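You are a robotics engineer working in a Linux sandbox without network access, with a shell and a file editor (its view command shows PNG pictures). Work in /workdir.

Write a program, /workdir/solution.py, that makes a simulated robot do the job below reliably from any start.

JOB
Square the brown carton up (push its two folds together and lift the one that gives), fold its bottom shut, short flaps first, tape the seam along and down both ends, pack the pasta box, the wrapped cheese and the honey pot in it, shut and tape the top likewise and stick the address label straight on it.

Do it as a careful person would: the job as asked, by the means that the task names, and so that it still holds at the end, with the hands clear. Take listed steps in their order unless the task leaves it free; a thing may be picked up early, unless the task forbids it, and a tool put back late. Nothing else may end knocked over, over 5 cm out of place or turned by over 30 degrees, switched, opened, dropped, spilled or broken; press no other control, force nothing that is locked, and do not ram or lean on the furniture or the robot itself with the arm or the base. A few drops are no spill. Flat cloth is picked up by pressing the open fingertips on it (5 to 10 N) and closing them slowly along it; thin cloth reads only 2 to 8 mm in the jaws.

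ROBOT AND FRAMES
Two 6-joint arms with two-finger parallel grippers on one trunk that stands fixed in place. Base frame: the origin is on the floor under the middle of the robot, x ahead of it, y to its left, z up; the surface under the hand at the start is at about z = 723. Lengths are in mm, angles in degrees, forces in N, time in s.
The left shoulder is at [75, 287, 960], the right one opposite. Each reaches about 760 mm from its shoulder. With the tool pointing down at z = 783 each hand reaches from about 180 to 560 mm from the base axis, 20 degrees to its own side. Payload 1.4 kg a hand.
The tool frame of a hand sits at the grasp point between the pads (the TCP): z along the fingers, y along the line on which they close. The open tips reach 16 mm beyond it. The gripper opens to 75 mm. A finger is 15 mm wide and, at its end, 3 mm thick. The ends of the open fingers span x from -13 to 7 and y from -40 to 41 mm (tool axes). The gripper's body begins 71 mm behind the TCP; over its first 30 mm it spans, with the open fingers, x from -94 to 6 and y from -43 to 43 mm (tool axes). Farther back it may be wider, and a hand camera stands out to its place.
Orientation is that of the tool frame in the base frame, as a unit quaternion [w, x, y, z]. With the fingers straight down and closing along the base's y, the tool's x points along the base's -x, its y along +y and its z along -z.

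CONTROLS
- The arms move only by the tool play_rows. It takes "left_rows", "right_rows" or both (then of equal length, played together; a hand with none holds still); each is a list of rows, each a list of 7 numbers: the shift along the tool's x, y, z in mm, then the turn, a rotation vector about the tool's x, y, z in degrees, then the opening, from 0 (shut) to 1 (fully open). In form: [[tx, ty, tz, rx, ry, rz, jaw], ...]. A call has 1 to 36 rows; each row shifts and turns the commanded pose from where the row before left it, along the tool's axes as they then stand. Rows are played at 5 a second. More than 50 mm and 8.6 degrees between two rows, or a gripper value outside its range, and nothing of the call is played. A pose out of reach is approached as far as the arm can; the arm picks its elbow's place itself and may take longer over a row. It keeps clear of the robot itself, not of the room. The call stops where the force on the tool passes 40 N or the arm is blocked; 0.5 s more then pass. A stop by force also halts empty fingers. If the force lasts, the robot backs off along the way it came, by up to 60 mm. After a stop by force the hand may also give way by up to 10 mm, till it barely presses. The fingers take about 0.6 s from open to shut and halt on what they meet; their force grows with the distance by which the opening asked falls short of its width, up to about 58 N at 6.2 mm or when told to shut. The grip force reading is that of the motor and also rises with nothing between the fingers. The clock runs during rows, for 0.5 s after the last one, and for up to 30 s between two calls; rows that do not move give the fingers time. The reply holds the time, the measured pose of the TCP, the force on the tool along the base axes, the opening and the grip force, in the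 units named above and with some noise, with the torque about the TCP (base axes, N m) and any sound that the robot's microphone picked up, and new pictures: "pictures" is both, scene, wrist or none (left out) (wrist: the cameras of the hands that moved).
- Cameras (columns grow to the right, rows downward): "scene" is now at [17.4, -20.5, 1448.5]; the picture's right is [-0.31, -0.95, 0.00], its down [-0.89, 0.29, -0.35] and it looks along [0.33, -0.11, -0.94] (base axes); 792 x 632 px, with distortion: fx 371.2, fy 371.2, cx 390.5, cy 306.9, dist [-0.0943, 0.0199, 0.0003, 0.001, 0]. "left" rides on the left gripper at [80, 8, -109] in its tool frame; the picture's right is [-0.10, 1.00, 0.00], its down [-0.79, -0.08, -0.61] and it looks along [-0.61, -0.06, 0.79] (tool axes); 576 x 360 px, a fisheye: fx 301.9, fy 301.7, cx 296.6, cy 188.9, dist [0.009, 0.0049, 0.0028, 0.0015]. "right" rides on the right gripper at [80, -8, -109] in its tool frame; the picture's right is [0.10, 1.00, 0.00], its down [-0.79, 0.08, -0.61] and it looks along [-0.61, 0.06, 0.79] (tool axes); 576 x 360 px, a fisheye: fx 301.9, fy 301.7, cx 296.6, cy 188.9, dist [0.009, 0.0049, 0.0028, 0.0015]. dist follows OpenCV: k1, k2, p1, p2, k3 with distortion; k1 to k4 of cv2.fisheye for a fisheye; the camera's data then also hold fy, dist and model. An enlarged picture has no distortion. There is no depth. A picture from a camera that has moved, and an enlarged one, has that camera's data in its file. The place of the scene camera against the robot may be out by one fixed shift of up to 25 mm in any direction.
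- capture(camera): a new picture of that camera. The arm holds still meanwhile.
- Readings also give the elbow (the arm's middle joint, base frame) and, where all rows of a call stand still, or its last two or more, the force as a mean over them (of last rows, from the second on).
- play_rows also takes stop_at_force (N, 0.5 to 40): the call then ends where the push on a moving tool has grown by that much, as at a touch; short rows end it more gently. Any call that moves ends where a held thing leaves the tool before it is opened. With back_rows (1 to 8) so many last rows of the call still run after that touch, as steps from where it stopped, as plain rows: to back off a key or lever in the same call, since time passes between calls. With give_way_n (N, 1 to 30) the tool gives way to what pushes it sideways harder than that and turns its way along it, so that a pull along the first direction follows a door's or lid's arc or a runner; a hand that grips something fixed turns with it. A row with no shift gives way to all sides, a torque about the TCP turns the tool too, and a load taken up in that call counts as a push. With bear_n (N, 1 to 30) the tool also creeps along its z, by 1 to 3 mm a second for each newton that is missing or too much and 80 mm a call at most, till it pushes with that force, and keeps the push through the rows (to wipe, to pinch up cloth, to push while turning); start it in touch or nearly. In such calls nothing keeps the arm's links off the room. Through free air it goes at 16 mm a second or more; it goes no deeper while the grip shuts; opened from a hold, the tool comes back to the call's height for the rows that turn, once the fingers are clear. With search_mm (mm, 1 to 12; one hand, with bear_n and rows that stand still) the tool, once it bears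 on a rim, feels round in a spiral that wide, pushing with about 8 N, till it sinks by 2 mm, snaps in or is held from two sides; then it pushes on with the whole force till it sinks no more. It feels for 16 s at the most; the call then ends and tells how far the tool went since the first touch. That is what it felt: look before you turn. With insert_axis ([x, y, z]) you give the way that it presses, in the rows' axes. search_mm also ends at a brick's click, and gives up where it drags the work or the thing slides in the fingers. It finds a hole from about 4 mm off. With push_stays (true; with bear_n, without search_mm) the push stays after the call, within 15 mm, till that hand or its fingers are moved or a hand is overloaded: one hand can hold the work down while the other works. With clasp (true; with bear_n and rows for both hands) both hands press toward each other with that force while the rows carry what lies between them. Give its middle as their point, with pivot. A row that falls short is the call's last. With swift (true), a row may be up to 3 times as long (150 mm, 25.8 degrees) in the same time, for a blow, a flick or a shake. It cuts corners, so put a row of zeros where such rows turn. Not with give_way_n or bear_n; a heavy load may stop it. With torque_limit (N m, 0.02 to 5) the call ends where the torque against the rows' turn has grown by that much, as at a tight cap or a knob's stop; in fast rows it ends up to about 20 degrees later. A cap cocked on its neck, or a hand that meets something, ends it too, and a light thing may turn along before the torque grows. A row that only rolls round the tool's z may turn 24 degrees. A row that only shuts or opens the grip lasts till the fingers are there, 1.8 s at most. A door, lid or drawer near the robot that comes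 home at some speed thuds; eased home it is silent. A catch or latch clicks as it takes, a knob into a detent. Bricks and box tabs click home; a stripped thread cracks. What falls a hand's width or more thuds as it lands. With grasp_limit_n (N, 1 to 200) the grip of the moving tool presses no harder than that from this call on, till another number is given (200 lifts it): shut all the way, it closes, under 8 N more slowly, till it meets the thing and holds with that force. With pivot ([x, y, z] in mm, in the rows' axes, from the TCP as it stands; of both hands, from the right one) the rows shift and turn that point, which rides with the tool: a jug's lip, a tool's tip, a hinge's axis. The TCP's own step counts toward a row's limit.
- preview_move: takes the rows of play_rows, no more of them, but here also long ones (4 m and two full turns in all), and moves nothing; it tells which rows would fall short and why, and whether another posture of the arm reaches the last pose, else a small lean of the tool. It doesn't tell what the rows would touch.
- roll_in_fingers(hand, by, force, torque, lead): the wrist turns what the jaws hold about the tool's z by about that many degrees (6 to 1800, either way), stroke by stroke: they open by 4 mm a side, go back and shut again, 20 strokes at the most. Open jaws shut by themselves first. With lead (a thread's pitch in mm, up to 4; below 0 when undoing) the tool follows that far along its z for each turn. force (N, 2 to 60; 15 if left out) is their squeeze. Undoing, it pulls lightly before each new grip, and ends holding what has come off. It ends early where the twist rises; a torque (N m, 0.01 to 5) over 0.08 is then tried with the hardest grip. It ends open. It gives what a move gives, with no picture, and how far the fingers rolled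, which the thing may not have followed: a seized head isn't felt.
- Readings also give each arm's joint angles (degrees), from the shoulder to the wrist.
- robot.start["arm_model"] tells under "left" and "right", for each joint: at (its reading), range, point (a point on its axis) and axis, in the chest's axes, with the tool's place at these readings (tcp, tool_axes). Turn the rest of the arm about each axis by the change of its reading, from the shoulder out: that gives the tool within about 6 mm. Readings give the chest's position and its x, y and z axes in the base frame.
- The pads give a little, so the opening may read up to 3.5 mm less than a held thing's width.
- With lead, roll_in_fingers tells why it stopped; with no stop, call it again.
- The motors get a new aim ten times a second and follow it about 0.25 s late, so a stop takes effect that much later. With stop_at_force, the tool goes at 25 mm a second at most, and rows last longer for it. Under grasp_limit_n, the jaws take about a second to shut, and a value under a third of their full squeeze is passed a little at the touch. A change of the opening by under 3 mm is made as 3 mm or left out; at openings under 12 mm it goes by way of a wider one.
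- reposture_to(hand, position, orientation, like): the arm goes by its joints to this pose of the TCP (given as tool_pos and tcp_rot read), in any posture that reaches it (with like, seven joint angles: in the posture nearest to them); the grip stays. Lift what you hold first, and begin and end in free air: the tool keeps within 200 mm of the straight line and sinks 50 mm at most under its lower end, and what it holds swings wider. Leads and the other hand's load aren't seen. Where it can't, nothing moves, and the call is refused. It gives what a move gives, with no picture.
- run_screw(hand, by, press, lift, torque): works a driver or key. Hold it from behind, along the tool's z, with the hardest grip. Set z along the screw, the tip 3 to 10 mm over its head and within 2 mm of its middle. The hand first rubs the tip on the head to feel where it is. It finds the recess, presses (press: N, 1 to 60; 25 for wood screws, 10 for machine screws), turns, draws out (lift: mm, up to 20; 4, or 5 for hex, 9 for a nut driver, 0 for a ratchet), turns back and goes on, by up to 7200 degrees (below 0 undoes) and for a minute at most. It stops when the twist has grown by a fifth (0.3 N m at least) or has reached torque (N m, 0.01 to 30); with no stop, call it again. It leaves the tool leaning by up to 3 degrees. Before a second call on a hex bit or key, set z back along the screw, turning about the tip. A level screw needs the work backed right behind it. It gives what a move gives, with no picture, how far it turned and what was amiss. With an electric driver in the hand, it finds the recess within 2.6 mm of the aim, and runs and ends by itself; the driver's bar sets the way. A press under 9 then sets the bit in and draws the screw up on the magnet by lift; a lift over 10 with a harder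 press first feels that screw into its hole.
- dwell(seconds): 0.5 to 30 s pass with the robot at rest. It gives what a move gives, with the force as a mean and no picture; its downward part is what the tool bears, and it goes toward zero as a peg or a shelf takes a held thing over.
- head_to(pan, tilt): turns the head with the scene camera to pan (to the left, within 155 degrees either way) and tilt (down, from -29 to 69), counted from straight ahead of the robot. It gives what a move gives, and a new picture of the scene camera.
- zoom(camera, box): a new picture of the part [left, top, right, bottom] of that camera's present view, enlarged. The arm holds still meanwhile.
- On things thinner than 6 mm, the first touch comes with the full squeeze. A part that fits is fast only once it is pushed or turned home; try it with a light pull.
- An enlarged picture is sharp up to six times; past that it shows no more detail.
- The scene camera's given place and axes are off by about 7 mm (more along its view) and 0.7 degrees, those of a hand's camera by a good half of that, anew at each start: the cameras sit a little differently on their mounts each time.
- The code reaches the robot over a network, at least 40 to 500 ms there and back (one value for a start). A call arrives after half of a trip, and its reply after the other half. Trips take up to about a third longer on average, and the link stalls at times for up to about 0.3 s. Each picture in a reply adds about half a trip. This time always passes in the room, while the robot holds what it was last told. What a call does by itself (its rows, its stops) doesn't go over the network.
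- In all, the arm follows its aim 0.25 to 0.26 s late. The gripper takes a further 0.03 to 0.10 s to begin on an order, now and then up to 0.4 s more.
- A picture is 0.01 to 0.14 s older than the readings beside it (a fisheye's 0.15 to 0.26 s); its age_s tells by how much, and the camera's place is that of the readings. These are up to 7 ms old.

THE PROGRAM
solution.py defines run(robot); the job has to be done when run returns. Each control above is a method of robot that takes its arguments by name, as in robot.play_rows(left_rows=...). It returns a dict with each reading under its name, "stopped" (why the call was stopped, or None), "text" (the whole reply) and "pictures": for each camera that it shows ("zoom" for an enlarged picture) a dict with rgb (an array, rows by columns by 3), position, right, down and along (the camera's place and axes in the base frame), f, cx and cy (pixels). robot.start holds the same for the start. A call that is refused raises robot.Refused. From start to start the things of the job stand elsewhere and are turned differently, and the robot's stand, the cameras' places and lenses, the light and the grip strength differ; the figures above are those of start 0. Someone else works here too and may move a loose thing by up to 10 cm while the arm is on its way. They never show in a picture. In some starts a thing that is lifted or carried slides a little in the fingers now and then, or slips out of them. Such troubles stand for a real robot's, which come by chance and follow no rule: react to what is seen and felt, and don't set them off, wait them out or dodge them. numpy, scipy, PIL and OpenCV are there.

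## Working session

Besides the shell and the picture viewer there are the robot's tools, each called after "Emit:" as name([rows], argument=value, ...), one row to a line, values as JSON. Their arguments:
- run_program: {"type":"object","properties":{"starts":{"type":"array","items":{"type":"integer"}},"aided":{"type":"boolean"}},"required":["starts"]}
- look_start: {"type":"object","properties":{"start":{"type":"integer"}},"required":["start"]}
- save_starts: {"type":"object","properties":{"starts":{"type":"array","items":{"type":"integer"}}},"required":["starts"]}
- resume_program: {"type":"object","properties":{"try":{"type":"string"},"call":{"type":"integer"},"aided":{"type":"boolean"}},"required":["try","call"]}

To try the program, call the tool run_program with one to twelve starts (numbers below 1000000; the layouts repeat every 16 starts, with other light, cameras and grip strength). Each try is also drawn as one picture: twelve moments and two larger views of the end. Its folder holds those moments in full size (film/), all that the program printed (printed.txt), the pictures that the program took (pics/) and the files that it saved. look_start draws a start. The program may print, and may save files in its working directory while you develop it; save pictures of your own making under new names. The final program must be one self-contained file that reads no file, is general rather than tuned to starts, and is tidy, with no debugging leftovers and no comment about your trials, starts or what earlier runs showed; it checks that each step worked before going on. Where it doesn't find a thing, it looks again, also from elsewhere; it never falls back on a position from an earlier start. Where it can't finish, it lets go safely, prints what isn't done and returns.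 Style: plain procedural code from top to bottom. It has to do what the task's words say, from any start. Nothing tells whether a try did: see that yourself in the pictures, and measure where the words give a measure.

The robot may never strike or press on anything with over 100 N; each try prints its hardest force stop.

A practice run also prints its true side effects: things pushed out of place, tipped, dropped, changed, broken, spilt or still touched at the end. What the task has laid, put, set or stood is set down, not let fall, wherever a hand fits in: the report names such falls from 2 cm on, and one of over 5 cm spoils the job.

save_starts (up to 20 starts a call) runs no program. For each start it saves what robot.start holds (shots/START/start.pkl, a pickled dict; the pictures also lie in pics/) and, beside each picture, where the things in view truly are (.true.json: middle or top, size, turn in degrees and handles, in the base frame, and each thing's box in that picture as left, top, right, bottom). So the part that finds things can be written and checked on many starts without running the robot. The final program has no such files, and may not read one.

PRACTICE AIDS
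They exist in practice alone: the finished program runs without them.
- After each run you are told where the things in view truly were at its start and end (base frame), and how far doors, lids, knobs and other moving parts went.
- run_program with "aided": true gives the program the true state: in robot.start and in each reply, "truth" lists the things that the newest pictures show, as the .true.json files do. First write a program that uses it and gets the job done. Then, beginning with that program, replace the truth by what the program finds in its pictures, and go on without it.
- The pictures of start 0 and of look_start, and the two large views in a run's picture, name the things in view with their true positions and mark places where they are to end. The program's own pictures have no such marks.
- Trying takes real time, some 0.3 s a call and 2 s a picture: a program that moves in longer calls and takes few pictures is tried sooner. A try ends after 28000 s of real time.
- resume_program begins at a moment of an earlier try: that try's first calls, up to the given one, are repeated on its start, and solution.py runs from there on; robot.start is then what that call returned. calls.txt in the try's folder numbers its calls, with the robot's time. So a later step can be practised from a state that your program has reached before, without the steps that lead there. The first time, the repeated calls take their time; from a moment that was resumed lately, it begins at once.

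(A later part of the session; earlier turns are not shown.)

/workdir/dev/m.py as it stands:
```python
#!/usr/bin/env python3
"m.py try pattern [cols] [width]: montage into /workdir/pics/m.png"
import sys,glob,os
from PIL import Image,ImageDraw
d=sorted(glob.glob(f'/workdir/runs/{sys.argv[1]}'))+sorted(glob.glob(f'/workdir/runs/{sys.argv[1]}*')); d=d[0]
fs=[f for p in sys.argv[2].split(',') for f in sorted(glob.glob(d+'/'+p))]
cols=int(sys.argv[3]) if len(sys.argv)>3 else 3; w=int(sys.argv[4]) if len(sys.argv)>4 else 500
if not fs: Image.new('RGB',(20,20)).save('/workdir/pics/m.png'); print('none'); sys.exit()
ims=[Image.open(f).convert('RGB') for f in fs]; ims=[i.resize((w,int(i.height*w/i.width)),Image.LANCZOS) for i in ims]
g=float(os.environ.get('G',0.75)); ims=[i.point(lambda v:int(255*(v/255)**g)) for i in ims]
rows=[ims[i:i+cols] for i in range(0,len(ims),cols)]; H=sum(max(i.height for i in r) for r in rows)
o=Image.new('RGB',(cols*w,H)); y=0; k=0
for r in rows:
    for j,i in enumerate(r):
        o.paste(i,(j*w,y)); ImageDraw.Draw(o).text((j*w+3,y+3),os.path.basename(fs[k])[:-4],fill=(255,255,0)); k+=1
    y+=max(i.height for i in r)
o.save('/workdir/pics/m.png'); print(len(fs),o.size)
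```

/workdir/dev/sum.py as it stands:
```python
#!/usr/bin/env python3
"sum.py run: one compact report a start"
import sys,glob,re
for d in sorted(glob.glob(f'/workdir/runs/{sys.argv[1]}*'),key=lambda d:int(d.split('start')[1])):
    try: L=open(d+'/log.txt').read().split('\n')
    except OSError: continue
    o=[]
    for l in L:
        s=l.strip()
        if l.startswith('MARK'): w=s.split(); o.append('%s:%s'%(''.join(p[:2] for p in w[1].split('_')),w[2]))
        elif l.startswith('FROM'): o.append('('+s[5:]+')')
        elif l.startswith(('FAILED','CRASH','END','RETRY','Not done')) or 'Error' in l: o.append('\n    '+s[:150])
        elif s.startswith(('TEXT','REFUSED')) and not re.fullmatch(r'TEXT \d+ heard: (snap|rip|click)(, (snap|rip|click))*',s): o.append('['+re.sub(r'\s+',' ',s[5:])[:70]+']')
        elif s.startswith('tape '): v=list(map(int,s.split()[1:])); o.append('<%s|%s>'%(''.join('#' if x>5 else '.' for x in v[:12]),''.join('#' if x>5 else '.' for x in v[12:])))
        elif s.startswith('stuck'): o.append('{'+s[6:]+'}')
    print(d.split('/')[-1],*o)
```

Emit:
run_program(starts=[1,2,4,6,7,8,10,11], aided=true)

```text
start 1: the program ran to its end; ended at 504 s after 232 calls; force stops 0; side effects: none; picture: runs/101_start1/film.png
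truly, at the start (base frame, mm): brown carton middle [347.0, -33.0, 725.0], turned -71.0 degrees; pasta box middle [466.0, 378.0, 750.0], turned -25.0 degrees; brown carton inside top [305.0, -48.0, 806.0], turned -71.0 degrees; wrapped cheese middle [313.0, 285.0, 740.0], turned -74.0 degrees; honey pot middle [277.0, -519.0, 751.0], turned 102.0 degrees; address label middle [634.0, 184.0, 795.0], turned -87.0 degrees; brown carton front bottom flap middle [261.0, -63.0, 725.0], turned to 0.0 degrees (shut 90.0, open 0.0); brown carton back bottom flap middle [314.0, -214.0, 734.0], turned to 0.0 degrees (shut 90.0, open 0.0); brown carton back wall middle [400.0, -184.0, 734.0], turned to 178.0 degrees (shut 90.0, open 0.0); brown carton left bottom flap middle [251.0, -24.0, 731.0], turned to 0.0 degrees (shut 90.0, open 0.0); brown carton left wall middle [334.0, 5.0, 731.0], turned to 2.0 degrees (shut 90.0, open 0.0); brown carton front top flap middle [433.0, -3.0, 725.0], turned to 0.0 degrees (shut 90.0, open 0.0); brown carton back top flap middle [486.0, -154.0, 734.0], turned to 0.0 degrees (shut 90.0, open 0.0); brown carton left top flap middle [416.0, 34.0, 731.0], turned to 0.0 degrees (shut 90.0, open 0.0); red tape gun middle [406.0, -376.0, 749.0], turned 0.0 degrees; label feeder middle [660.0, 185.0, 757.0], turned -87.0 degrees
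truly, at the end (base frame, mm): brown carton middle [395.0, 59.0, 854.0], turned -168.0 degrees; pasta box middle [466.0, 378.0, 750.0], turned -25.0 degrees; brown carton inside top [412.0, -21.0, 899.0], turned -168.0 degrees; wrapped cheese middle [313.0, 285.0, 740.0], turned -74.0 degrees; honey pot middle [277.0, -519.0, 751.0], turned 102.0 degrees; address label middle [634.0, 184.0, 795.0], turned -87.0 degrees; red tape gun middle [406.0, -376.0, 749.0], turned 0.0 degrees; brown carton back wall middle [423.0, -102.0, 854.0], turned to 92.2 degrees (shut 90.0, open 0.0); brown carton back top flap middle [422.0, -100.0, 763.0], turned to 2.6 degrees (shut 90.0, open 0.0); brown carton back bottom flap middle [416.0, -70.0, 929.0], turned to 53.6 degrees (shut 90.0, open 0.0); brown carton right wall middle [290.0, -46.0, 854.0], turned to 87.8 degrees (shut 90.0, open 0.0); brown carton right top flap middle [290.0, -46.0, 767.0], turned to 0.0 degrees (shut 90.0, open 0.0); brown carton right bottom flap middle [329.0, -40.0, 896.0], turned to 98.0 degrees (shut 90.0, open 0.0); carton leaflet middle [721.0, -298.0, 853.0], turned -86.0 degrees; brown carton left bottom flap middle [488.0, -4.0, 895.0], turned to 98.1 degrees (shut 90.0, open 0.0); brown carton left wall middle [528.0, 3.0, 854.0], turned to 87.8 degrees (shut 90.0, open 0.0)
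truly, parts that move: brown carton front bottom flap turns from 90 (shut) to 0 (open) degrees: 0 at the start, 0 to 90.7 on the way, 53.5 at the end; brown carton back bottom flap turns from 90 (shut) to 0 (open) degrees: 0 at the start, -4.3 to 90.7 on the way, 53.6 at the end; brown carton back wall turns from 90 (shut) to 0 (open) degrees: 178 at the start, 45 to 178 on the way, 92.2 at the end; brown carton left bottom flap turns from 90 (shut) to 0 (open) degrees: 0 at the start, 0 to 161.1 on the way, 98.1 at the end; brown carton left wall turns from 90 (shut) to 0 (open) degrees: 2 at the start, 2 to 135 on the way, 87.8 at the end; brown carton front top flap turns from 90 (shut) to 0 (open) degrees: 0 at the start, -3.3 to 1.7 on the way, -0.2 at the end; brown carton back top flap turns from 90 (shut) to 0 (open) degrees: 0 at the start, 0 to 5.2 on the way, 2.6 at the end; brown carton left top flap turns from 90 (shut) to 0 (open) degrees: 0 at the start, 0 to 0 on the way, 0 at the end

start 2: the program ran to its end; ended at 318 s after 177 calls; force stops 2, the hardest at 40 N; side effects: none; picture: runs/101_start2/film.png
truly, at the start (base frame, mm): pasta box middle [483.0, 317.0, 750.0], turned 14.0 degrees; brown carton inside top [503.0, 112.0, 806.0], turned -116.0 degrees; wrapped cheese middle [380.0, 429.0, 740.0], turned -72.0 degrees; honey pot middle [539.0, -402.0, 751.0], turned 1.0 degrees; address label middle [729.0, 291.0, 795.0], turned -79.0 degrees; brown carton right bottom flap middle [378.0, -50.0, 728.0], turned to -0.0 degrees (shut 90.0, open 0.0); brown carton back bottom flap middle [392.0, -12.0, 734.0], turned to 0.0 degrees (shut 90.0, open 0.0); brown carton left bottom flap middle [482.0, 166.0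, 731.0], turned to 0.0 degrees (shut 90.0, open 0.0); brown carton back wall middle [474.0, -52.0, 734.0], turned to 178.0 degrees (shut 90.0, open 0.0); brown carton front bottom flap middle [461.0, 132.0, 725.0], turned to 0.0 degrees (shut 90.0, open 0.0); brown carton left wall middle [561.0, 128.0, 731.0], turned to 2.0 degrees (shut 90.0, open 0.0); brown carton back top flap middle [556.0, -91.0, 734.0], turned to 0.0 degrees (shut 90.0, open 0.0); red tape gun middle [519.0, -293.0, 749.0], turned -1.0 degrees; brown carton left top flap middle [639.0, 90.0, 731.0], turned to 0.0 degrees (shut 90.0, open 0.0); brown carton front top flap middle [626.0, 53.0, 725.0], turned to 0.0 degrees (shut 90.0, open 0.0)
truly, at the end (base frame, mm): brown carton middle [575.0, 136.0, 725.0], turned -117.0 degrees; pasta box middle [477.0, 326.0, 750.0], turned 25.0 degrees; brown carton inside top [536.0, 156.0, 806.0], turned -117.0 degrees; wrapped cheese middle [380.0, 429.0, 740.0], turned -72.0 degrees; honey pot middle [539.0, -402.0, 751.0], turned 1.0 degrees; address label middle [730.0, 291.0, 795.0], turned -79.0 degrees; brown carton left wall middle [594.0, 171.0, 731.0], turned to 2.0 degrees (shut 90.0, open 0.0); brown carton right wall middle [484.0, -42.0, 728.0], turned to 2.0 degrees (shut 90.0, open 0.0); brown carton left bottom flap middle [516.0, 211.0, 731.0], turned to 0.1 degrees (shut 90.0, open 0.0); brown carton back wall middle [502.0, -6.0, 734.0], turned to 178.0 degrees (shut 90.0, open 0.0); brown carton right bottom flap middle [406.0, -2.0, 728.0], turned to -0.0 degrees (shut 90.0, open 0.0); brown carton back bottom flap middle [421.0, 36.0, 734.0], turned to 0.1 degrees (shut 90.0, open 0.0); brown carton front bottom flap middle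 [494.0, 178.0, 725.0], turned to 0.1 degrees (shut 90.0, open 0.0); brown carton left top flap middle [672.0, 131.0, 731.0], turned to 0.3 degrees (shut 90.0, open 0.0); brown carton back top flap middle [583.0, -48.0, 734.0], turned to 0.2 degrees (shut 90.0, open 0.0); label feeder middle [755.0, 296.0, 757.0], turned -79.0 degrees
truly, parts that move: brown carton right bottom flap turns from 90 (shut) to 0 (open) degrees: -0 at the start, -0.1 to -0 on the way, -0 at the end; brown carton back bottom flap turns from 90 (shut) to 0 (open) degrees: 0 at the start, 0 to 0.1 on the way, 0.1 at the end; brown carton left bottom flap turns from 90 (shut) to 0 (open) degrees: 0 at the start, 0 to 0.1 on the way, 0.1 at the end; brown carton back wall turns from 90 (shut) to 0 (open) degrees: 178 at the start, 177.2 to 178 on the way, 178 at the end; brown carton front bottom flap turns from 90 (shut) to 0 (open) degrees: 0 at the start, 0 to 0.2 on the way, 0.1 at the end; brown carton left wall turns from 90 (shut) to 0 (open) degrees: 2 at the start, 2 to 2.8 on the way, 2 at the end; brown carton back top flap turns from 90 (shut) to 0 (open) degrees: 0 at the start, 0 to 0.2 on the way, 0.2 at the end; brown carton left top flap turns from 90 (shut) to 0 (open) degrees: 0 at the start, 0 to 0.4 on the way, 0.3 at the end

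start 4: the program ran to its end; ended at 1423 s after 652 calls; force stops 0; side effects: none; picture: runs/101_start4/film.png
truly, at the start (base frame, mm): brown carton middle [381.0, -36.0, 725.0], turned -99.0 degrees; pasta box middle [370.0, 260.0, 750.0], turned -82.0 degrees; brown carton inside top [337.0, -29.0, 806.0], turned -99.0 degrees; wrapped cheese middle [320.0, 405.0, 740.0], turned -13.0 degrees; honey pot middle [408.0, -543.0, 751.0], turned -33.0 degrees; address label middle [562.0, 274.0, 795.0], turned -70.0 degrees; brown carton front bottom flap middle [291.0, -22.0, 725.0], turned to 0.0 degrees (shut 90.0, open 0.0); brown carton back bottom flap middle [267.0, -180.0, 734.0], turned to 0.0 degrees (shut 90.0, open 0.0); brown carton back wall middle [357.0, -194.0, 734.0], turned to 178.0 degrees (shut 90.0, open 0.0); brown carton left bottom flap middle [301.0, 17.0, 731.0], turned to 0.0 degrees (shut 90.0, open 0.0); brown carton left wall middle [387.0, 4.0, 731.0], turned to 2.0 degrees (shut 90.0, open 0.0); brown carton front top flap middle [471.0, -50.0, 725.0], turned to 0.0 degrees (shut 90.0, open 0.0); brown carton back top flap middle [447.0, -208.0, 734.0], turned to 0.0 degrees (shut 90.0, open 0.0); brown carton left top flap middle [474.0, -9.0, 731.0], turned to 0.0 degrees (shut 90.0, open 0.0); label feeder middle [586.0, 283.0, 757.0], turned -70.0 degrees; red tape gun middle [398.0, -394.0, 749.0], turned 9.0 degrees
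truly, at the end (base frame, mm): brown carton middle [487.0, 79.0, 775.0], turned 9.0 degrees; pasta box middle [530.0, -52.0, 759.0], turned 9.0 degrees; wrapped cheese middle [494.0, 21.0, 750.0], turned 8.0 degrees; address label middle [499.0, 37.0, 828.0], turned -82.0 degrees; red tape gun middle [400.0, -396.0, 749.0], turned 9.0 degrees; label feeder middle [586.0, 283.0, 757.0], turned -70.0 degrees
truly, parts that move: brown carton front bottom flap turns from 90 (shut) to 0 (open) degrees: 0 at the start, 0 to 90.9 on the way, 90 at the end; brown carton back bottom flap turns from 90 (shut) to 0 (open) degrees: 0 at the start, -4.8 to 90.8 on the way, 90 at the end; brown carton back wall turns from 90 (shut) to 0 (open) degrees: 178 at the start, 45 to 178 on the way, 90.9 at the end; brown carton left bottom flap turns from 90 (shut) to 0 (open) degrees: 0 at the start, 0 to 162.1 on the way, 89.7 at the end; brown carton left wall turns from 90 (shut) to 0 (open) degrees: 2 at the start, 2 to 135 on the way, 89.1 at the end; brown carton front top flap turns from 90 (shut) to 0 (open) degrees: 0 at the start, -51.1 to 90.6 on the way, 90.3 at the end; brown carton back top flap turns from 90 (shut) to 0 (open) degrees: 0 at the start, -50.5 to 90.3 on the way, 90.1 at the end; brown carton left top flap turns from 90 (shut) to 0 (open) degrees: 0 at the start, -2.6 to 161.7 on the way, 98.7 at the end

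start 6: the program ran to its end; ended at 692 s after 331 calls; force stops 0; side effects: none; picture: runs/101_start6/film.png
truly, at the start (base frame, mm): brown carton middle [367.0, 33.0, 725.0], turned -83.0 degrees; pasta box middle [402.0, 379.0, 750.0], turned 109.0 degrees; brown carton inside top [323.0, 27.0, 806.0], turned -83.0 degrees; wrapped cheese middle [277.0, 313.0, 740.0], turned -92.0 degrees; honey pot middle [313.0, -483.0, 751.0], turned 83.0 degrees; address label middle [539.0, 347.0, 795.0], turned -113.0 degrees; brown carton back bottom flap middle [295.0, -137.0, 734.0], turned to 0.0 degrees (shut 90.0, open 0.0); brown carton front bottom flap middle [277.0, 22.0, 725.0], turned to 0.0 degrees (shut 90.0, open 0.0); brown carton left bottom flap middle [276.0, 62.0, 731.0], turned to 0.0 degrees (shut 90.0, open 0.0); brown carton back wall middle [386.0, -126.0, 734.0], turned to 178.0 degrees (shut 90.0, open 0.0); brown carton left wall middle [362.0, 72.0, 731.0], turned to 2.0 degrees (shut 90.0, open 0.0); brown carton back top flap middle [477.0, -115.0, 734.0], turned to 0.0 degrees (shut 90.0, open 0.0); brown carton front top flap middle [458.0, 43.0, 725.0], turned to 0.0 degrees (shut 90.0, open 0.0); brown carton left top flap middle [449.0, 83.0, 731.0], turned to 0.0 degrees (shut 90.0, open 0.0); red tape gun middle [418.0, -326.0, 749.0], turned -1.0 degrees; label feeder middle [563.0, 337.0, 757.0], turned -113.0 degrees
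truly, at the end (base frame, mm): brown carton middle [359.0, 217.0, 836.0], turned 64.0 degrees; pasta box middle [402.0, 379.0, 750.0], turned 109.0 degrees; brown carton inside top [411.0, 193.0, 762.0], turned 64.0 degrees; wrapped cheese middle [277.0, 313.0, 740.0], turned -92.0 degrees; honey pot middle [313.0, -483.0, 751.0], turned 83.0 degrees; address label middle [539.0, 347.0, 795.0], turned -113.0 degrees; brown carton right top flap middle [510.0, 277.0, 883.0], turned to 4.8 degrees (shut 90.0, open 0.0); brown carton front top flap middle [393.0, 201.0, 919.0], turned to 1.3 degrees (shut 90.0, open 0.0); brown carton right wall middle [480.0, 296.0, 803.0], turned to 89.2 degrees (shut 90.0, open 0.0); red tape gun middle [421.0, -328.0, 749.0], turned -1.0 degrees; brown carton front bottom flap middle [375.0, 210.0, 774.0], turned to 90.7 degrees (shut 90.0, open 0.0); label feeder middle [563.0, 337.0, 757.0], turned -113.0 degrees
truly, parts that move: brown carton back bottom flap turns from 90 (shut) to 0 (open) degrees: 0 at the start, -4.6 to 90.9 on the way, 90.6 at the end; brown carton front bottom flap turns from 90 (shut) to 0 (open) degrees: 0 at the start, 0 to 90.9 on the way, 90.7 at the end; brown carton left bottom flap turns from 90 (shut) to 0 (open) degrees: 0 at the start, 0 to 161.3 on the way, 99.3 at the end; brown carton back wall turns from 90 (shut) to 0 (open) degrees: 178 at the start, 45 to 178 on the way, 90.8 at the end; brown carton left wall turns from 90 (shut) to 0 (open) degrees: 2 at the start, 2 to 135 on the way, 89.2 at the end; brown carton back top flap turns from 90 (shut) to 0 (open) degrees: 0 at the start, 0 to 6.1 on the way, 0.2 at the end; brown carton front top flap turns from 90 (shut) to 0 (open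) degrees: 0 at the start, -3.2 to 2.9 on the way, 1.3 at the end; brown carton left top flap turns from 90 (shut) to 0 (open) degrees: 0 at the start, -0.2 to 0.4 on the way, 0.3 at the end

start 7: the program ran to its end; ended at 840 s after 327 calls; force stops 0; side effects: none; picture: runs/101_start7/film.png
truly, at the start (base frame, mm): brown carton middle [317.0, 16.0, 725.0], turned -84.0 degrees; pasta box middle [403.0, 271.0, 750.0], turned 16.0 degrees; brown carton inside top [273.0, 11.0, 806.0], turned -84.0 degrees; wrapped cheese middle [271.0, 322.0, 740.0], turned -164.0 degrees; honey pot middle [339.0, -452.0, 751.0], turned 59.0 degrees; address label middle [564.0, 333.0, 795.0], turned -112.0 degrees; brown carton back wall middle [334.0, -143.0, 734.0], turned to 178.0 degrees (shut 90.0, open 0.0); brown carton back bottom flap middle [243.0, -153.0, 734.0], turned to 0.0 degrees (shut 90.0, open 0.0); brown carton back top flap middle [425.0, -133.0, 734.0], turned to 0.0 degrees (shut 90.0, open 0.0); brown carton left top flap middle [400.0, 65.0, 731.0], turned to 0.0 degrees (shut 90.0, open 0.0); brown carton left wall middle [313.0, 56.0, 731.0], turned to 2.0 degrees (shut 90.0, open 0.0); brown carton front bottom flap middle [226.0, 6.0, 725.0], turned to 0.0 degrees (shut 90.0, open 0.0); brown carton front top flap middle [408.0, 26.0, 725.0], turned to 0.0 degrees (shut 90.0, open 0.0); brown carton left bottom flap middle [226.0, 47.0, 731.0], turned to 0.0 degrees (shut 90.0, open 0.0); red tape gun middle [408.0, -320.0, 749.0], turned 0.0 degrees; label feeder middle [588.0, 324.0, 757.0], turned -112.0 degrees
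truly, at the end (base frame, mm): brown carton middle [512.0, 15.0, 775.0], turned -27.0 degrees; pasta box middle [403.0, 271.0, 750.0], turned 16.0 degrees; brown carton inside top [475.0, -57.0, 731.0], turned -27.0 degrees; wrapped cheese middle [271.0, 322.0, 740.0], turned -164.0 degrees; honey pot middle [339.0, -452.0, 751.0], turned 59.0 degrees; address label middle [564.0, 333.0, 795.0], turned -112.0 degrees; brown carton front top flap middle [512.0, 15.0, 867.0], turned to 1.0 degrees (shut 90.0, open 0.0); brown carton left top flap middle [368.0, -3.0, 863.0], turned to 1.1 degrees (shut 90.0, open 0.0); brown carton back top flap middle [440.0, -131.0, 867.0], turned to 0.2 degrees (shut 90.0, open 0.0); brown carton right top flap middle [585.0, -114.0, 863.0], turned to -1.0 degrees (shut 90.0, open 0.0); brown carton left wall middle [367.0, -3.0, 775.0], turned to 89.0 degrees (shut 90.0, open 0.0); brown carton back wall middle [440.0, -132.0, 775.0], turned to 91.0 degrees (shut 90.0, open 0.0); brown carton right wall middle [584.0, -114.0, 775.0], turned to 89.0 degrees (shut 90.0, open 0.0); brown carton left bottom flap middle [403.0, -20.0, 736.0], turned to 100.5 degrees (shut 90.0, open 0.0); brown carton front bottom flap middle [493.0, -21.0, 725.0], turned to 90.8 degrees (shut 90.0, open 0.0); brown carton right bottom flap middle [548.0, -96.0, 733.0], turned to 96.5 degrees (shut 90.0, open 0.0)
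truly, parts that move: brown carton back wall turns from 90 (shut) to 0 (open) degrees: 178 at the start, 45 to 178 on the way, 91 at the end; brown carton back bottom flap turns from 90 (shut) to 0 (open) degrees: 0 at the start, -5.1 to 90.8 on the way, 90.6 at the end; brown carton back top flap turns from 90 (shut) to 0 (open) degrees: 0 at the start, 0 to 6.9 on the way, 0.2 at the end; brown carton left top flap turns from 90 (shut) to 0 (open) degrees: 0 at the start, 0 to 2.1 on the way, 1.1 at the end; brown carton left wall turns from 90 (shut) to 0 (open) degrees: 2 at the start, 2 to 135 on the way, 89 at the end; brown carton front bottom flap turns from 90 (shut) to 0 (open) degrees: 0 at the start, 0 to 90.9 on the way, 90.8 at the end; brown carton front top flap turns from 90 (shut) to 0 (open) degrees: 0 at the start, -4.6 to 3.3 on the way, 1 at the end; brown carton left bottom flap turns from 90 (shut) to 0 (open) degrees: 0 at the start, 0 to 162.6 on the way, 100.5 at the end

start 8: the program ran to its end; ended at 1263 s after 625 calls; force stops 0; side effects: none; picture: runs/101_start8/film.png
truly, at the start (base frame, mm): pasta box middle [392.0, 477.0, 750.0], turned -6.0 degrees; brown carton inside top [460.0, 115.0, 806.0], turned -90.0 degrees; wrapped cheese middle [414.0, 325.0, 740.0], turned -175.0 degrees; honey pot middle [376.0, -453.0, 751.0], turned 50.0 degrees; address label middle [630.0, 350.0, 795.0], turned -90.0 degrees; brown carton left bottom flap middle [418.0, 155.0, 731.0], turned to 0.0 degrees (shut 90.0, open 0.0); brown carton back bottom flap middle [414.0, -45.0, 734.0], turned to 0.0 degrees (shut 90.0, open 0.0); brown carton front bottom flap middle [414.0, 115.0, 725.0], turned to 0.0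 degrees (shut 90.0, open 0.0); brown carton left wall middle [505.0, 155.0, 731.0], turned to 2.0 degrees (shut 90.0, open 0.0); brown carton back wall middle [505.0, -45.0, 734.0], turned to 178.0 degrees (shut 90.0, open 0.0); brown carton left top flap middle [592.0, 155.0, 731.0], turned to 0.0 degrees (shut 90.0, open 0.0); brown carton front top flap middle [596.0, 115.0, 725.0], turned to 0.0 degrees (shut 90.0, open 0.0); label feeder middle [656.0, 350.0, 757.0], turned -90.0 degrees; brown carton back top flap middle [596.0, -45.0, 734.0], turned to 0.0 degrees (shut 90.0, open 0.0); red tape gun middle [509.0, -270.0, 749.0], turned 0.0 degrees
truly, at the end (base frame, mm): brown carton middle [479.0, 133.0, 775.0], turned 15.0 degrees; pasta box middle [530.0, 6.0, 759.0], turned 15.0 degrees; wrapped cheese middle [494.0, 74.0, 750.0], turned -165.0 degrees; address label middle [490.0, 91.0, 828.0], turned -75.0 degrees; red tape gun middle [512.0, -270.0, 749.0], turned 0.0 degrees
truly, parts that move: brown carton left bottom flap turns from 90 (shut) to 0 (open) degrees: 0 at the start, 0 to 162.8 on the way, 89.7 at the end; brown carton back bottom flap turns from 90 (shut) to 0 (open) degrees: 0 at the start, -4.7 to 91 on the way, 90 at the end; brown carton front bottom flap turns from 90 (shut) to 0 (open) degrees: 0 at the start, 0 to 91.2 on the way, 90 at the end; brown carton left wall turns from 90 (shut) to 0 (open) degrees: 2 at the start, 2 to 135 on the way, 89.4 at the end; brown carton back wall turns from 90 (shut) to 0 (open) degrees: 178 at the start, 45 to 178 on the way, 90.6 at the end; brown carton left top flap turns from 90 (shut) to 0 (open) degrees: 0 at the start, -3.5 to 160.6 on the way, 97.9 at the end; brown carton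 front top flap turns from 90 (shut) to 0 (open) degrees: 0 at the start, -52.8 to 90.7 on the way, 90.3 at the end; brown carton back top flap turns from 90 (shut) to 0 (open) degrees: 0 at the start, -49.4 to 90.3 on the way, 90.2 at the end

start 10: the program ran to its end; ended at 1334 s after 667 calls; force stops 0; side effects: none; picture: runs/101_start10/film.png
truly, at the start (base frame, mm): pasta box middle [517.0, 396.0, 750.0], turned 133.0 degrees; brown carton inside top [407.0, 114.0, 806.0], turned -91.0 degrees; wrapped cheese middle [321.0, 364.0, 740.0], turned 144.0 degrees; honey pot middle [398.0, -456.0, 751.0], turned 46.0 degrees; address label middle [665.0, 279.0, 795.0], turned -112.0 degrees; brown carton back bottom flap middle [356.0, -45.0, 734.0], turned to 0.0 degrees (shut 90.0, open 0.0); brown carton front bottom flap middle [360.0, 115.0, 725.0], turned to 0.0 degrees (shut 90.0, open 0.0); brown carton back wall middle [448.0, -47.0, 734.0], turned to 178.0 degrees (shut 90.0, open 0.0); brown carton left bottom flap middle [365.0, 155.0, 731.0], turned to 0.0 degrees (shut 90.0, open 0.0); brown carton left wall middle [452.0, 153.0, 731.0], turned to 2.0 degrees (shut 90.0, open 0.0); brown carton back top flap middle [539.0, -50.0, 734.0], turned to 0.0 degrees (shut 90.0, open 0.0); brown carton front top flap middle [543.0, 110.0, 725.0], turned to 0.0 degrees (shut 90.0, open 0.0); brown carton left top flap middle [540.0, 150.0, 731.0], turned to 0.0 degrees (shut 90.0, open 0.0); red tape gun middle [443.0, -330.0, 749.0], turned 4.0 degrees
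truly, at the end (base frame, mm): brown carton middle [488.0, 131.0, 775.0], turned 13.0 degrees; pasta box middle [540.0, 4.0, 759.0], turned -167.0 degrees; wrapped cheese middle [502.0, 71.0, 750.0], turned -167.0 degrees; address label middle [500.0, 92.0, 828.0], turned -76.0 degrees; red tape gun middle [445.0, -333.0, 749.0], turned 4.0 degrees
truly, parts that move: brown carton back bottom flap turns from 90 (shut) to 0 (open) degrees: 0 at the start, -5 to 90.8 on the way, 90 at the end; brown carton front bottom flap turns from 90 (shut) to 0 (open) degrees: 0 at the start, 0 to 90.9 on the way, 90 at the end; brown carton back wall turns from 90 (shut) to 0 (open) degrees: 178 at the start, 45 to 178 on the way, 92.4 at the end; brown carton left bottom flap turns from 90 (shut) to 0 (open) degrees: 0 at the start, 0 to 164.5 on the way, 89.7 at the end; brown carton left wall turns from 90 (shut) to 0 (open) degrees: 2 at the start, 2 to 135 on the way, 87.6 at the end; brown carton back top flap turns from 90 (shut) to 0 (open) degrees: 0 at the start, -50.2 to 90.3 on the way, 90.2 at the end; brown carton front top flap turns from 90 (shut) to 0 (open) degrees: 0 at the start, -53.1 to 90.5 on the way, 90.3 at the end; brown carton left top flap turns from 90 (shut) to 0 (open) degrees: 0 at the start, -4.8 to 164.5 on the way, 100.4 at the end

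start 11: the program ran to its end; ended at 293 s after 158 calls; force stops 0; side effects: none; picture: runs/101_start11/film.png
truly, at the start (base frame, mm): brown carton middle [423.0, 155.0, 725.0], turned -75.0 degrees; pasta box middle [380.0, 426.0, 750.0], turned 135.0 degrees; brown carton inside top [380.0, 144.0, 806.0], turned -75.0 degrees; wrapped cheese middle [404.0, 553.0, 740.0], turned 29.0 degrees; honey pot middle [355.0, -373.0, 751.0], turned -99.0 degrees; address label middle [521.0, 421.0, 795.0], turned -115.0 degrees; brown carton back bottom flap middle [376.0, -23.0, 734.0], turned to 0.0 degrees (shut 90.0, open 0.0); brown carton front bottom flap middle [334.0, 131.0, 725.0], turned to 0.0 degrees (shut 90.0, open 0.0); brown carton left bottom flap middle [328.0, 171.0, 731.0], turned to 0.0 degrees (shut 90.0, open 0.0); brown carton back wall middle [464.0, 1.0, 734.0], turned to 178.0 degrees (shut 90.0, open 0.0); brown carton left wall middle [412.0, 194.0, 731.0], turned to 2.0 degrees (shut 90.0, open 0.0); red tape gun middle [400.0, -229.0, 749.0], turned 3.0 degrees; brown carton back top flap middle [552.0, 24.0, 734.0], turned to 0.0 degrees (shut 90.0, open 0.0); brown carton front top flap middle [511.0, 179.0, 725.0], turned to 0.0 degrees (shut 90.0, open 0.0); brown carton left top flap middle [497.0, 216.0, 731.0], turned to 0.0 degrees (shut 90.0, open 0.0)
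truly, at the end (base frame, mm): brown carton middle [430.0, -14.0, 725.0], turned -94.0 degrees; pasta box middle [380.0, 426.0, 750.0], turned 135.0 degrees; brown carton inside top [385.0, -11.0, 806.0], turned -94.0 degrees; wrapped cheese middle [404.0, 553.0, 740.0], turned 29.0 degrees; honey pot middle [355.0, -373.0, 751.0], turned -99.0 degrees; address label middle [521.0, 421.0, 795.0], turned -115.0 degrees; label feeder middle [545.0, 410.0, 757.0], turned -115.0 degrees; red tape gun middle [400.0, -230.0, 749.0], turned 3.0 degrees; brown carton right bottom flap middle [335.0, -125.0, 806.0], turned to 0.0 degrees (shut 90.0, open 0.0); brown carton right wall middle [422.0, -131.0, 807.0], turned to 93.2 degrees (shut 90.0, open 0.0)
truly, parts that move: brown carton back bottom flap turns from 90 (shut) to 0 (open) degrees: 0 at the start, 0 to 0.1 on the way, 0.1 at the end; brown carton front bottom flap turns from 90 (shut) to 0 (open) degrees: 0 at the start, 0 to 0 on the way, 0 at the end; brown carton left bottom flap turns from 90 (shut) to 0 (open) degrees: 0 at the start, 0 to 0.2 on the way, 0.2 at the end; brown carton back wall turns from 90 (shut) to 0 (open) degrees: 178 at the start, 45 to 178 on the way, 86.8 at the end; brown carton left wall turns from 90 (shut) to 0 (open) degrees: 2 at the start, 2 to 135 on the way, 93.2 at the end; brown carton back top flap turns from 90 (shut) to 0 (open) degrees: 0 at the start, -0.5 to 0 on the way, -0.5 at the end; brown carton front top flap turns from 90 (shut) to 0 (open) degrees: 0 at the start, 0 to 1.3 on the way, 1.1 at the end; brown carton left top flap turns from 90 (shut) to 0 (open) degrees: 0 at the start, 0 to 0.6 on the way, 0.6 at the end
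```

```bash
cd /workdir; python3 dev/sum.py 101; for d in runs/101*; do grep MARK $d/log.txt | sed -n '1p;$p' | tr '\n' ' '; echo; done
```

```text
101_start1 ca:52 su:74 squp:114 stup:131 fobo:190 
    FAILED tape_bottom 229 the tape gun is not caught
101_start2 ca:52 su:63 [90 stopped in row 8 (right hand): the arm was blocked (hand on somethi] [173 stopped in row 7 (right hand): the force on the tool passed its li] [174 stopped in row 7 (left hand): the force on the tool passed its lim] 
    FAILED square_up 174 stopped in row 7 (left hand): the force on the tool passed its limit at 40 N (the readings are from after the stop); the commande
101_start4 ca:52 su:63 squp:103 stup:120 fobo:180 <############|#######.....> tabo:293 tuov:326 pa:446 foto:496 <############|##########..> tato:610 {[3.2 0.3 0. ] -1.0 0.77 1.00} stla:651 
    END
101_start6 ca:52 su:63 squp:98 stup:116 fobo:179 <############|#######.....> tabo:292 [325 stopped in row 11 (left hand): the held thing left the tool; the c] 
    FAILED turn_over 328 the carton is not as it should be
101_start7 ca:52 su:63 squp:113 stup:130 fobo:185 <############|#######.....> tabo:298 [323 stopped in row 5 (left hand): the held thing left the tool; the co] 
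    FAILED turn_over 324 the left hand has lost its hold
101_start8 ca:52 su:63 squp:95 stup:113 fobo:159 <############|#######.....> tabo:267 tuov:300 pa:423 foto:471 <############|########...#> tato:580 {[-0.8  0.1  0. ] 0.1 0.78 1.00} stla:624 
    END
101_start10 ca:52 su:63 squp:105 stup:123 fobo:185 <############|#######.....> tabo:297 tuov:332 pa:463 foto:512 <############|############> tato:625 {[-0.9  2.8  0. ] 0.7 0.70 1.00} stla:666 
    END
101_start11 ca:52 su:63 squp:155 
    FAILED stand_up 155 the carton's flap is out of reach
MARK calibrate 52 t 114 16:28 MARK fold_bottom 190 t 446 16:34 
MARK calibrate 52 t 117 16:27 MARK stick_label 666 t 1331 16:58 
MARK calibrate 52 t 119 16:28 MARK square_up 155 t 289 16:31 
MARK calibrate 52 t 126 16:28 MARK survey 63 t 137 16:28 
MARK calibrate 52 t 122 16:27 MARK stick_label 651 t 1420 16:58 
MARK calibrate 52 t 110 16:27 MARK tape_bottom 292 t 595 16:39 
MARK calibrate 52 t 134 16:28 MARK tape_bottom 298 t 754 16:42 
MARK calibrate 52 t 119 16:27 MARK stick_label 624 t 1260 16:56 
```

```bash
cd /workdir; echo ---1; sed -n '/MARK calibrate/,/MARK survey/p;/MARK fold_bottom/,$p' runs/101_start1/log.txt | cut -c1-170; echo ---6; sed -n '/MARK tape_bottom/,$p' runs/101_start6/log.txt | cut -c1-190; echo ---7; sed -n '/MARK tape_bottom/,$p' runs/101_start7/log.txt | cut -c1-190
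```

```text
---1
MARK calibrate 52 t 114 16:28
  saw pasta b 1 [474. 379.] -25 err [8. 1.] 0 0.70 0.94 111
  saw wrapped 1 [321. 286.] -74 err [8. 1.] 0 0.61 0.91 82
  saw label 1 [642. 184.] 2 err [ 8. -0.] -1 0.61 0.83 105
  saw honey p 3 [ 284. -520.] 0 err [ 7. -1.] 0 0.58 0.17 52
  saw tape gu 2 [ 320. -393.] 0 err [ 8. -1.] -0 0.73 0.10 118
MARK survey 74 t 134 16:28
MARK fold_bottom 190 t 446 16:34
  saw tape gu 2 [ 320. -393.] 0 err [ 8. -1.] -0 0.72 0.11 118
  saw tape gu 0 [ 320. -376.] -8 err [ 8. 16.] -8 0.50 0.33 71
     shift [-0.5 16.4  0. ]
  saw tape gu 2 [ 320. -393.] 0 err [ 8. -1.] -0 0.73 0.10 118
  saw tape gu 0 [ 320. -375.] -8 err [ 8. 17.] -8 0.53 0.36 73
     shift [-0.3 17.6  0. ]
  saw tape gu 2 [ 320. -393.] 0 err [ 8. -1.] -0 0.72 0.11 118
  saw tape gu 0 [ 322. -376.] -8 err [10. 16.] -8 0.49 0.34 72
     shift [ 1.8 16.7  0. ]
  saw tape gu 2 [ 320. -393.] 0 err [ 8. -1.] -0 0.72 0.12 118
  saw tape gu 0 [ 322. -376.] -8 err [10. 16.] -8 0.50 0.34 73
     shift [ 2.  16.5  0. ]
FAILED tape_bottom 229 the tape gun is not caught
  fail #230 | [409. -22. 854.] yaw 12 wall 88 B 98 98 54 54 T 0 0 -0 3
---6
MARK tape_bottom 292 t 595 16:39
  still 0.72 169 [ 0.1 -0.1  0. ]
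  fork #299 [ 5. -7. 11.] [-4.  7.  3.] | [520.  60. 856.] yaw 16 wall 89 B 101 100 91 91 T -0 0 2 0
  air #301 [10. -4.  4.] [6. 7. 1.] | [386.  30. 906.] yaw 11 wall 89 B 101 99 91 91 T -0 0 2 0
  down #303 [11. -5.  4.] [4. 8. 1.] | [507.  32. 851.] yaw 27 wall 89 B 101 99 91 91 T -0 0 2 0
  carton #308 [512.  27. 847.] yaw 1 sh 0 [92. 92. 90. 90.] 0.69 0.69 | [509.  32. 846.] yaw -90 wall 89 B 101 99 91 91 T 0 0 2 0
  tumble ('left', (30.0), 70, 15) 8
  still 0.68 148 [0.1 0.1 0.1]
  pinch #316 33.2 [-0.  0.  7.] | [538.  14. 864.] yaw 53 wall 89 B 100 99 91 91 T 0 2 1 0
  carried #321 32.0 [ 2. -0.  1.] | [445.  16. 793.] yaw 35 wall 89 B 100 98 91 91 T 0 9 1 0
  TEXT 325 stopped in row 11 (left hand): the held thing left the tool; the commanded pose is now the measured one
  carton #328 [311.  12. 776.] yaw -2 sh -1 [ -6. -10.   1.  -1.] 0.09 0.33 | [428. 186. 804.] yaw 64 wall 89 B 99 97 91 91 T 0 5 1 0
FAILED turn_over 328 the carton is not as it should be
  fail #329 | [428. 186. 804.] yaw 64 wall 89 B 99 97 91 91 T 0 5 1 0
---7
MARK tape_bottom 298 t 754 16:42
  still 0.70 169 [ 0.1 -0.1  0. ]
  fork #305 [ 4. -7.  9.] [-3.  6.  3.] | [525.  58. 855.] yaw 17 wall 89 B 104 100 91 91 T 1 1 1 1
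  air #307 [ 9. -3.  2.] [8. 8. 3.] | [416.  31. 903.] yaw -9 wall 89 B 103 99 91 91 T 1 1 1 1
  down #309 [ 8. -5.  5.] [7. 8. 4.] | [520.  31. 850.] yaw -45 wall 89 B 103 98 91 91 T 1 1 1 1
  carton #314 [511.  29. 847.] yaw 0 sh 0 [92. 92. 90. 90.] 0.53 0.53 | [518.  29. 846.] yaw -90 wall 89 B 102 98 91 91 T 1 1 1 1
  tumble ('left', (30.0), 70, 15) 8
  still 0.54 140 [ 0.3 -0.2 -0.2]
  pinch #321 32.3 [-0.  1.  6.] | [548.   9. 864.] yaw 57 wall 89 B 102 98 91 91 T 1 3 1 1
  TEXT 323 stopped in row 5 (left hand): the held thing left the tool; the commanded pose is now the measured one
FAILED turn_over 324 the left hand has lost its hold
  fail #325 | [516. -43. 812.] yaw -27 wall 89 B 100 96 91 91 T 1 -1 1 0
```

```bash
cd /workdir && echo ---2; sed -n '/MARK survey/,$p' runs/101_start2/log.txt | cut -c1-130 | sed 's/|.*wall/| w/;s/ B .*//'; echo ---11; sed -n '/MARK survey/,$p' runs/101_start11/log.txt | cut -c1-170 | sed 's/ B .*//' | tail -22
```

```text
---2
MARK survey 63 t 137 16:28
  flat [510.3  22. ] -25.7 0.86 0.59 158
  folds -10 {'left': (([20., 15.,  0.]), 9), 'right': (([10., 15.,  0.]), 30)}
  flat [510.4  22. ] -25.6 0.82 0.65 139
  sq #75 0.0 2 7 [-5. -0. -3.] [22. 25.  8.] 374.7 [ 2. -0.  0.] | w 2
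  sq #82 -1.5 2 7 [-5.  0. -3.] [22. 21. 10.] 378.7 [-5. -1.  2.] | w 2
  sq #89 -3.0 2 7 [-5.  0. -3.] [9. 5. 3.] 397.6 [-0. -6.  2.] | w 2
  TEXT 90 stopped in row 8 (right hand): the arm was blocked (hand on something outside); the commanded pose is now the measured o
  flat [513.   23.4] -25.1 0.83 0.66 135
  folds -10 {'left': (([20., 15.,  0.]), 9), 'right': (([10., 15.,  0.]), 28)}
  flat [513.   23.4] -25.1 0.83 0.66 135
  sq #107 -0.8 2 7 [-7. -1. -3.] [22. 21.  9.] 377.0 [-7. -2.  2.] | w 2
  sq #110 -2.3 2 7 [-7. -1. -3.] [8. 4. 3.] 397.8 [-9. -9.  4.] | w 2
  sq #112 -2.3 2 29 [-14.  -8.  -7.] [17.  9.  9.] 380.8 [-15. -25.  -2.] | w 3
  sq #114 -2.3 10 29 [-5. -1. -2.] [ 9.  1. -2.] 398.7 [-1. -4. -5.] | w 3
  sq #116 -2.3 27 12 [23. 25.  3.] [-26. -38. -16.] 472.0 [ 4.  2. -2.] | w 2
  sq #118 -2.3 8 5 [40. 39. 10.] [-63. -78.   2.] 557.4 [ 4.  3. -2.] | w 2
  sq #125 -3.8 2 7 [43. 40. 14.] [-24. -20.  -2.] 491.6 [-1. -2.  2.] | w 2
  sq #127 -3.8 2 29 [23. 19.  3.] [37. 70. 22.] 357.3 [-6. -3.  1.] | w 2
  sq #134 -5.3 2 7 [42. 40. 11.] [-24. -24.  -2.] 494.5 [-4. -3.  3.] | w 2
  sq #136 -5.3 2 29 [20. 15.  4.] [39. 67. 21.] 353.9 [-6. -3.  3.] | w 2
  sq #143 -6.8 2 7 [42. 39. 14.] [-25. -23.  -2.] 494.2 [-0. -1.  2.] | w 2
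  sq #145 -6.8 2 29 [22. 17.  4.] [36. 68. 23.] 356.3 [-6. -2.  3.] | w 2
  sq #152 -8.3 2 7 [43. 40. 14.] [-25. -26.  -2.] 497.5 [-6. -4.  5.] | w 2
  sq #154 -8.3 2 29 [22. 17.  4.] [39. 68. 23.] 354.8 [ 1. -0.  2.] | w 2
  flat [519.1  10.7] -26.7 0.33 0.31 134
  flat [553.  79.] -26.4 0.87 0.49 155
  folds -25 {'left': (([ 30.,  25., -25.]), 10), 'right': (([20., 15.,  0.]), 15)}
  flat [552.8  78.7] -26.4 0.79 0.33 133
  sq #172 3.0 2 7 [-0. 14. -6.] [-46. -44.  -4.] 480.5 [-13. -15.   5.] | w 2
  TEXT 173 stopped in row 7 (right hand): the force on the tool passed its limit at 40 N (the readings are from after the stop); t
  TEXT 174 stopped in row 7 (left hand): the force on the tool passed its limit at 40 N (the readings are from after the stop); th
FAILED square_up 174 stopped in row 7 (left hand): the force on the tool passed its limit at 40 N (the readings are from after the
  fail #175 | w 2
---11
  sq #98 -4.5 2 7 [-2. -9.  0.] [-5.  0.  0.] 398.5 [-6. -6. 18.] | [446.  52. 731.] yaw -76 wall 2
  sq #100 -4.5 2 29 [  5. -46.  18.] [-17.  82.  17.] 278.7 [ 1. -1.  2.] | [446.  51. 730.] yaw -76 wall 2
  sq #107 -6.0 2 7 [-2. -7. -2.] [7. 1. 2.] 402.7 [ 0. -4.  9.] | [447.  48. 731.] yaw -76 wall 2
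  sq #109 -6.0 2 29 [  3. -47.  18.] [-43.  69.  12.] 285.2 [-2. -1.  2.] | [446.  50. 730.] yaw -77 wall 2
  sq #116 -7.5 2 7 [-1. -9. -1.] [-20.   8.   0.] 387.6 [-10.  -4.  35.] | [447.  44. 731.] yaw -76 wall 2
  flat [443.2  59.4] 13.1 0.44 0.30 147
  flat [448.3  39.4] 13.2 0.85 0.58 145
  folds 25 {'left': (([10., 25.,  0.]), 10), 'right': (([30., 15.,  0.]), 6)}
  flat [448.1  39.1] 13.2 0.83 0.50 148
  sq #133 -0.8 2 7 [-4.  3. -3.] [-4. 14. -0.] 396.9 [-1. -4. -2.] | [444.  52. 730.] yaw -75 wall 2
  sq #135 -0.8 2 29 [-3. -1. -2.] [-4. 24.  3.] 383.6 [  6. -19.   0.] | [445.  52. 731.] yaw -75 wall 2
  sq #137 -0.8 10 29 [-3. -1. -2.] [-5. 24. -2.] 382.4 [  7. -20.  -2.] | [445.  53. 740.] yaw -75 wall 9
  sq #139 -0.8 27 12 [-4.  2. -3.] [-3. 15. -4.] 385.1 [ 3. -8. -2.] | [443.  60. 762.] yaw -75 wall 25
  open #141 [-4.  2. -3.] [-7. 22. -0.] [-6. -7.  5.] | [427. 119. 809.] yaw -75 wall 85
  carried #143 [450.   0. 723.] [ -1. -18.   6.] [19. 21.  2.] [ 2. -1.  2.] -6.7 234.4 | [432.  -6. 818.] yaw 86 wall 97
  alone #147 [ 3. 24. -1.] [-3. -2. 12.] | [430.  -8. 806.] yaw 87 wall 89
  leant #150 132 [-4.  1. -8.] [-2.  3. 15.] | [433.  43. 783.] yaw 87 wall 135
  carton #154 [428. -14. 807.] yaw -4 sh 3 [-1. -2. -3.  0.] 0.81 0.81 | [430.  -9. 806.] yaw 87 wall 93
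MARK square_up 155 t 289 16:31
  tumble ('left', (-60.0), 70, 35) -5
FAILED stand_up 155 the carton's flap is out of reach
  fail #156 | [430.  -9. 806.] yaw 87 wall 93
```

```bash
cd /workdir && grep -rh "as much as was asked" runs/0[0-9]*/log.txt runs/0[0-9]*/printed.txt 2>/dev/null | cut -c1-400 | awk 'NR%15==1' | head -5; sed -n '108,117p' runs/101_start2/calls.txt | cut -c1-200; grep -h -A2 "  tumble" runs/101*/log.txt | grep -v still | cut -c1-60 | paste - - - | cut -c1-150; python3 dev/m.py 101_start1 "s204*gun.jpg,s19*gun.jpg,s20*gun.jpg,s230*.jpg" 2 600
```

```text
  TEXT 3 stopped in row 9 (left hand): the force on the tool changed by as much as was asked; the commanded pose now lies on the row's line, as far along as the tool got
108 211.2 s play_rows
109 213.4 s play_rows
110 213.6 s capture
111 216.0 s play_rows
112 216.8 s capture
113 219.2 s play_rows
114 219.4 s capture
115 222.8 s play_rows
116 223.0 s capture
117 226.1 s play_rows
  tumble ('left', (-10.0), 70, 25) 3	  pinch #121 2.8 [-1. -1.  6.] | [458. -89. 836.] yaw 80 wal	--
  tumble ('left', (-10.0), 60, 25) 7	  pinch #114 2.9 [ 0. -2.  4.] | [498. -17. 835.] yaw 83 wal	--
  tumble ('left', (30.0), 60, 15) 8	  pinch #322 2.9 [-0. -0.  5.] | [523.  21. 856.] yaw -7 wal	--
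  tumble ('left', (-60.0), 70, 35) -5	FAILED stand_up 155 the carton's flap is out of reach	  fail #156 | [430.  -9. 806.] yaw 87 wall 93 B 0 0 0 0 T 
--	  tumble ('left', (-35.0), 60, 25) 7	  pinch #110 3.0 [2. 0. 2.] | [468. -68. 840.] yaw 76 wall 9
--	  tumble ('left', (30.0), 60, 15) 8	  pinch #316 3.0 [-0. -0.  2.] | [497. -24. 854.] yaw 6 wall
--	  tumble ('left', (-10.0), 60, 25) 7	  pinch #105 2.8 [ 2. -0.  0.] | [504. -22. 839.] yaw 82 wal
--	  tumble ('left', (30.0), 70, 15) 8	  pinch #316 33.2 [-0.  0.  7.] | [538.  14. 864.] yaw 53 wa
--	  tumble ('left', (-60.0), 70, 25) 2	  pinch #120 2.9 [-1. -1.  4.] | [481. -28. 840.] yaw 80 wal
--	  tumble ('left', (30.0), 70, 15) 8	  pinch #321 32.3 [-0.  1.  6.] | [548.   9. 864.] yaw 57 wa
--	  tumble ('left', (-10.0), 60, 25) 8	  pinch #103 3.1 [3. 1. 5.] | [506. -14. 835.] yaw 83 wall 9
--	  tumble ('left', (30.0), 70, 15) 8	  pinch #290 3.1 [2. 2. 3.] | [525.  29. 854.] yaw -3 wall 8
2 (1200, 375)
```

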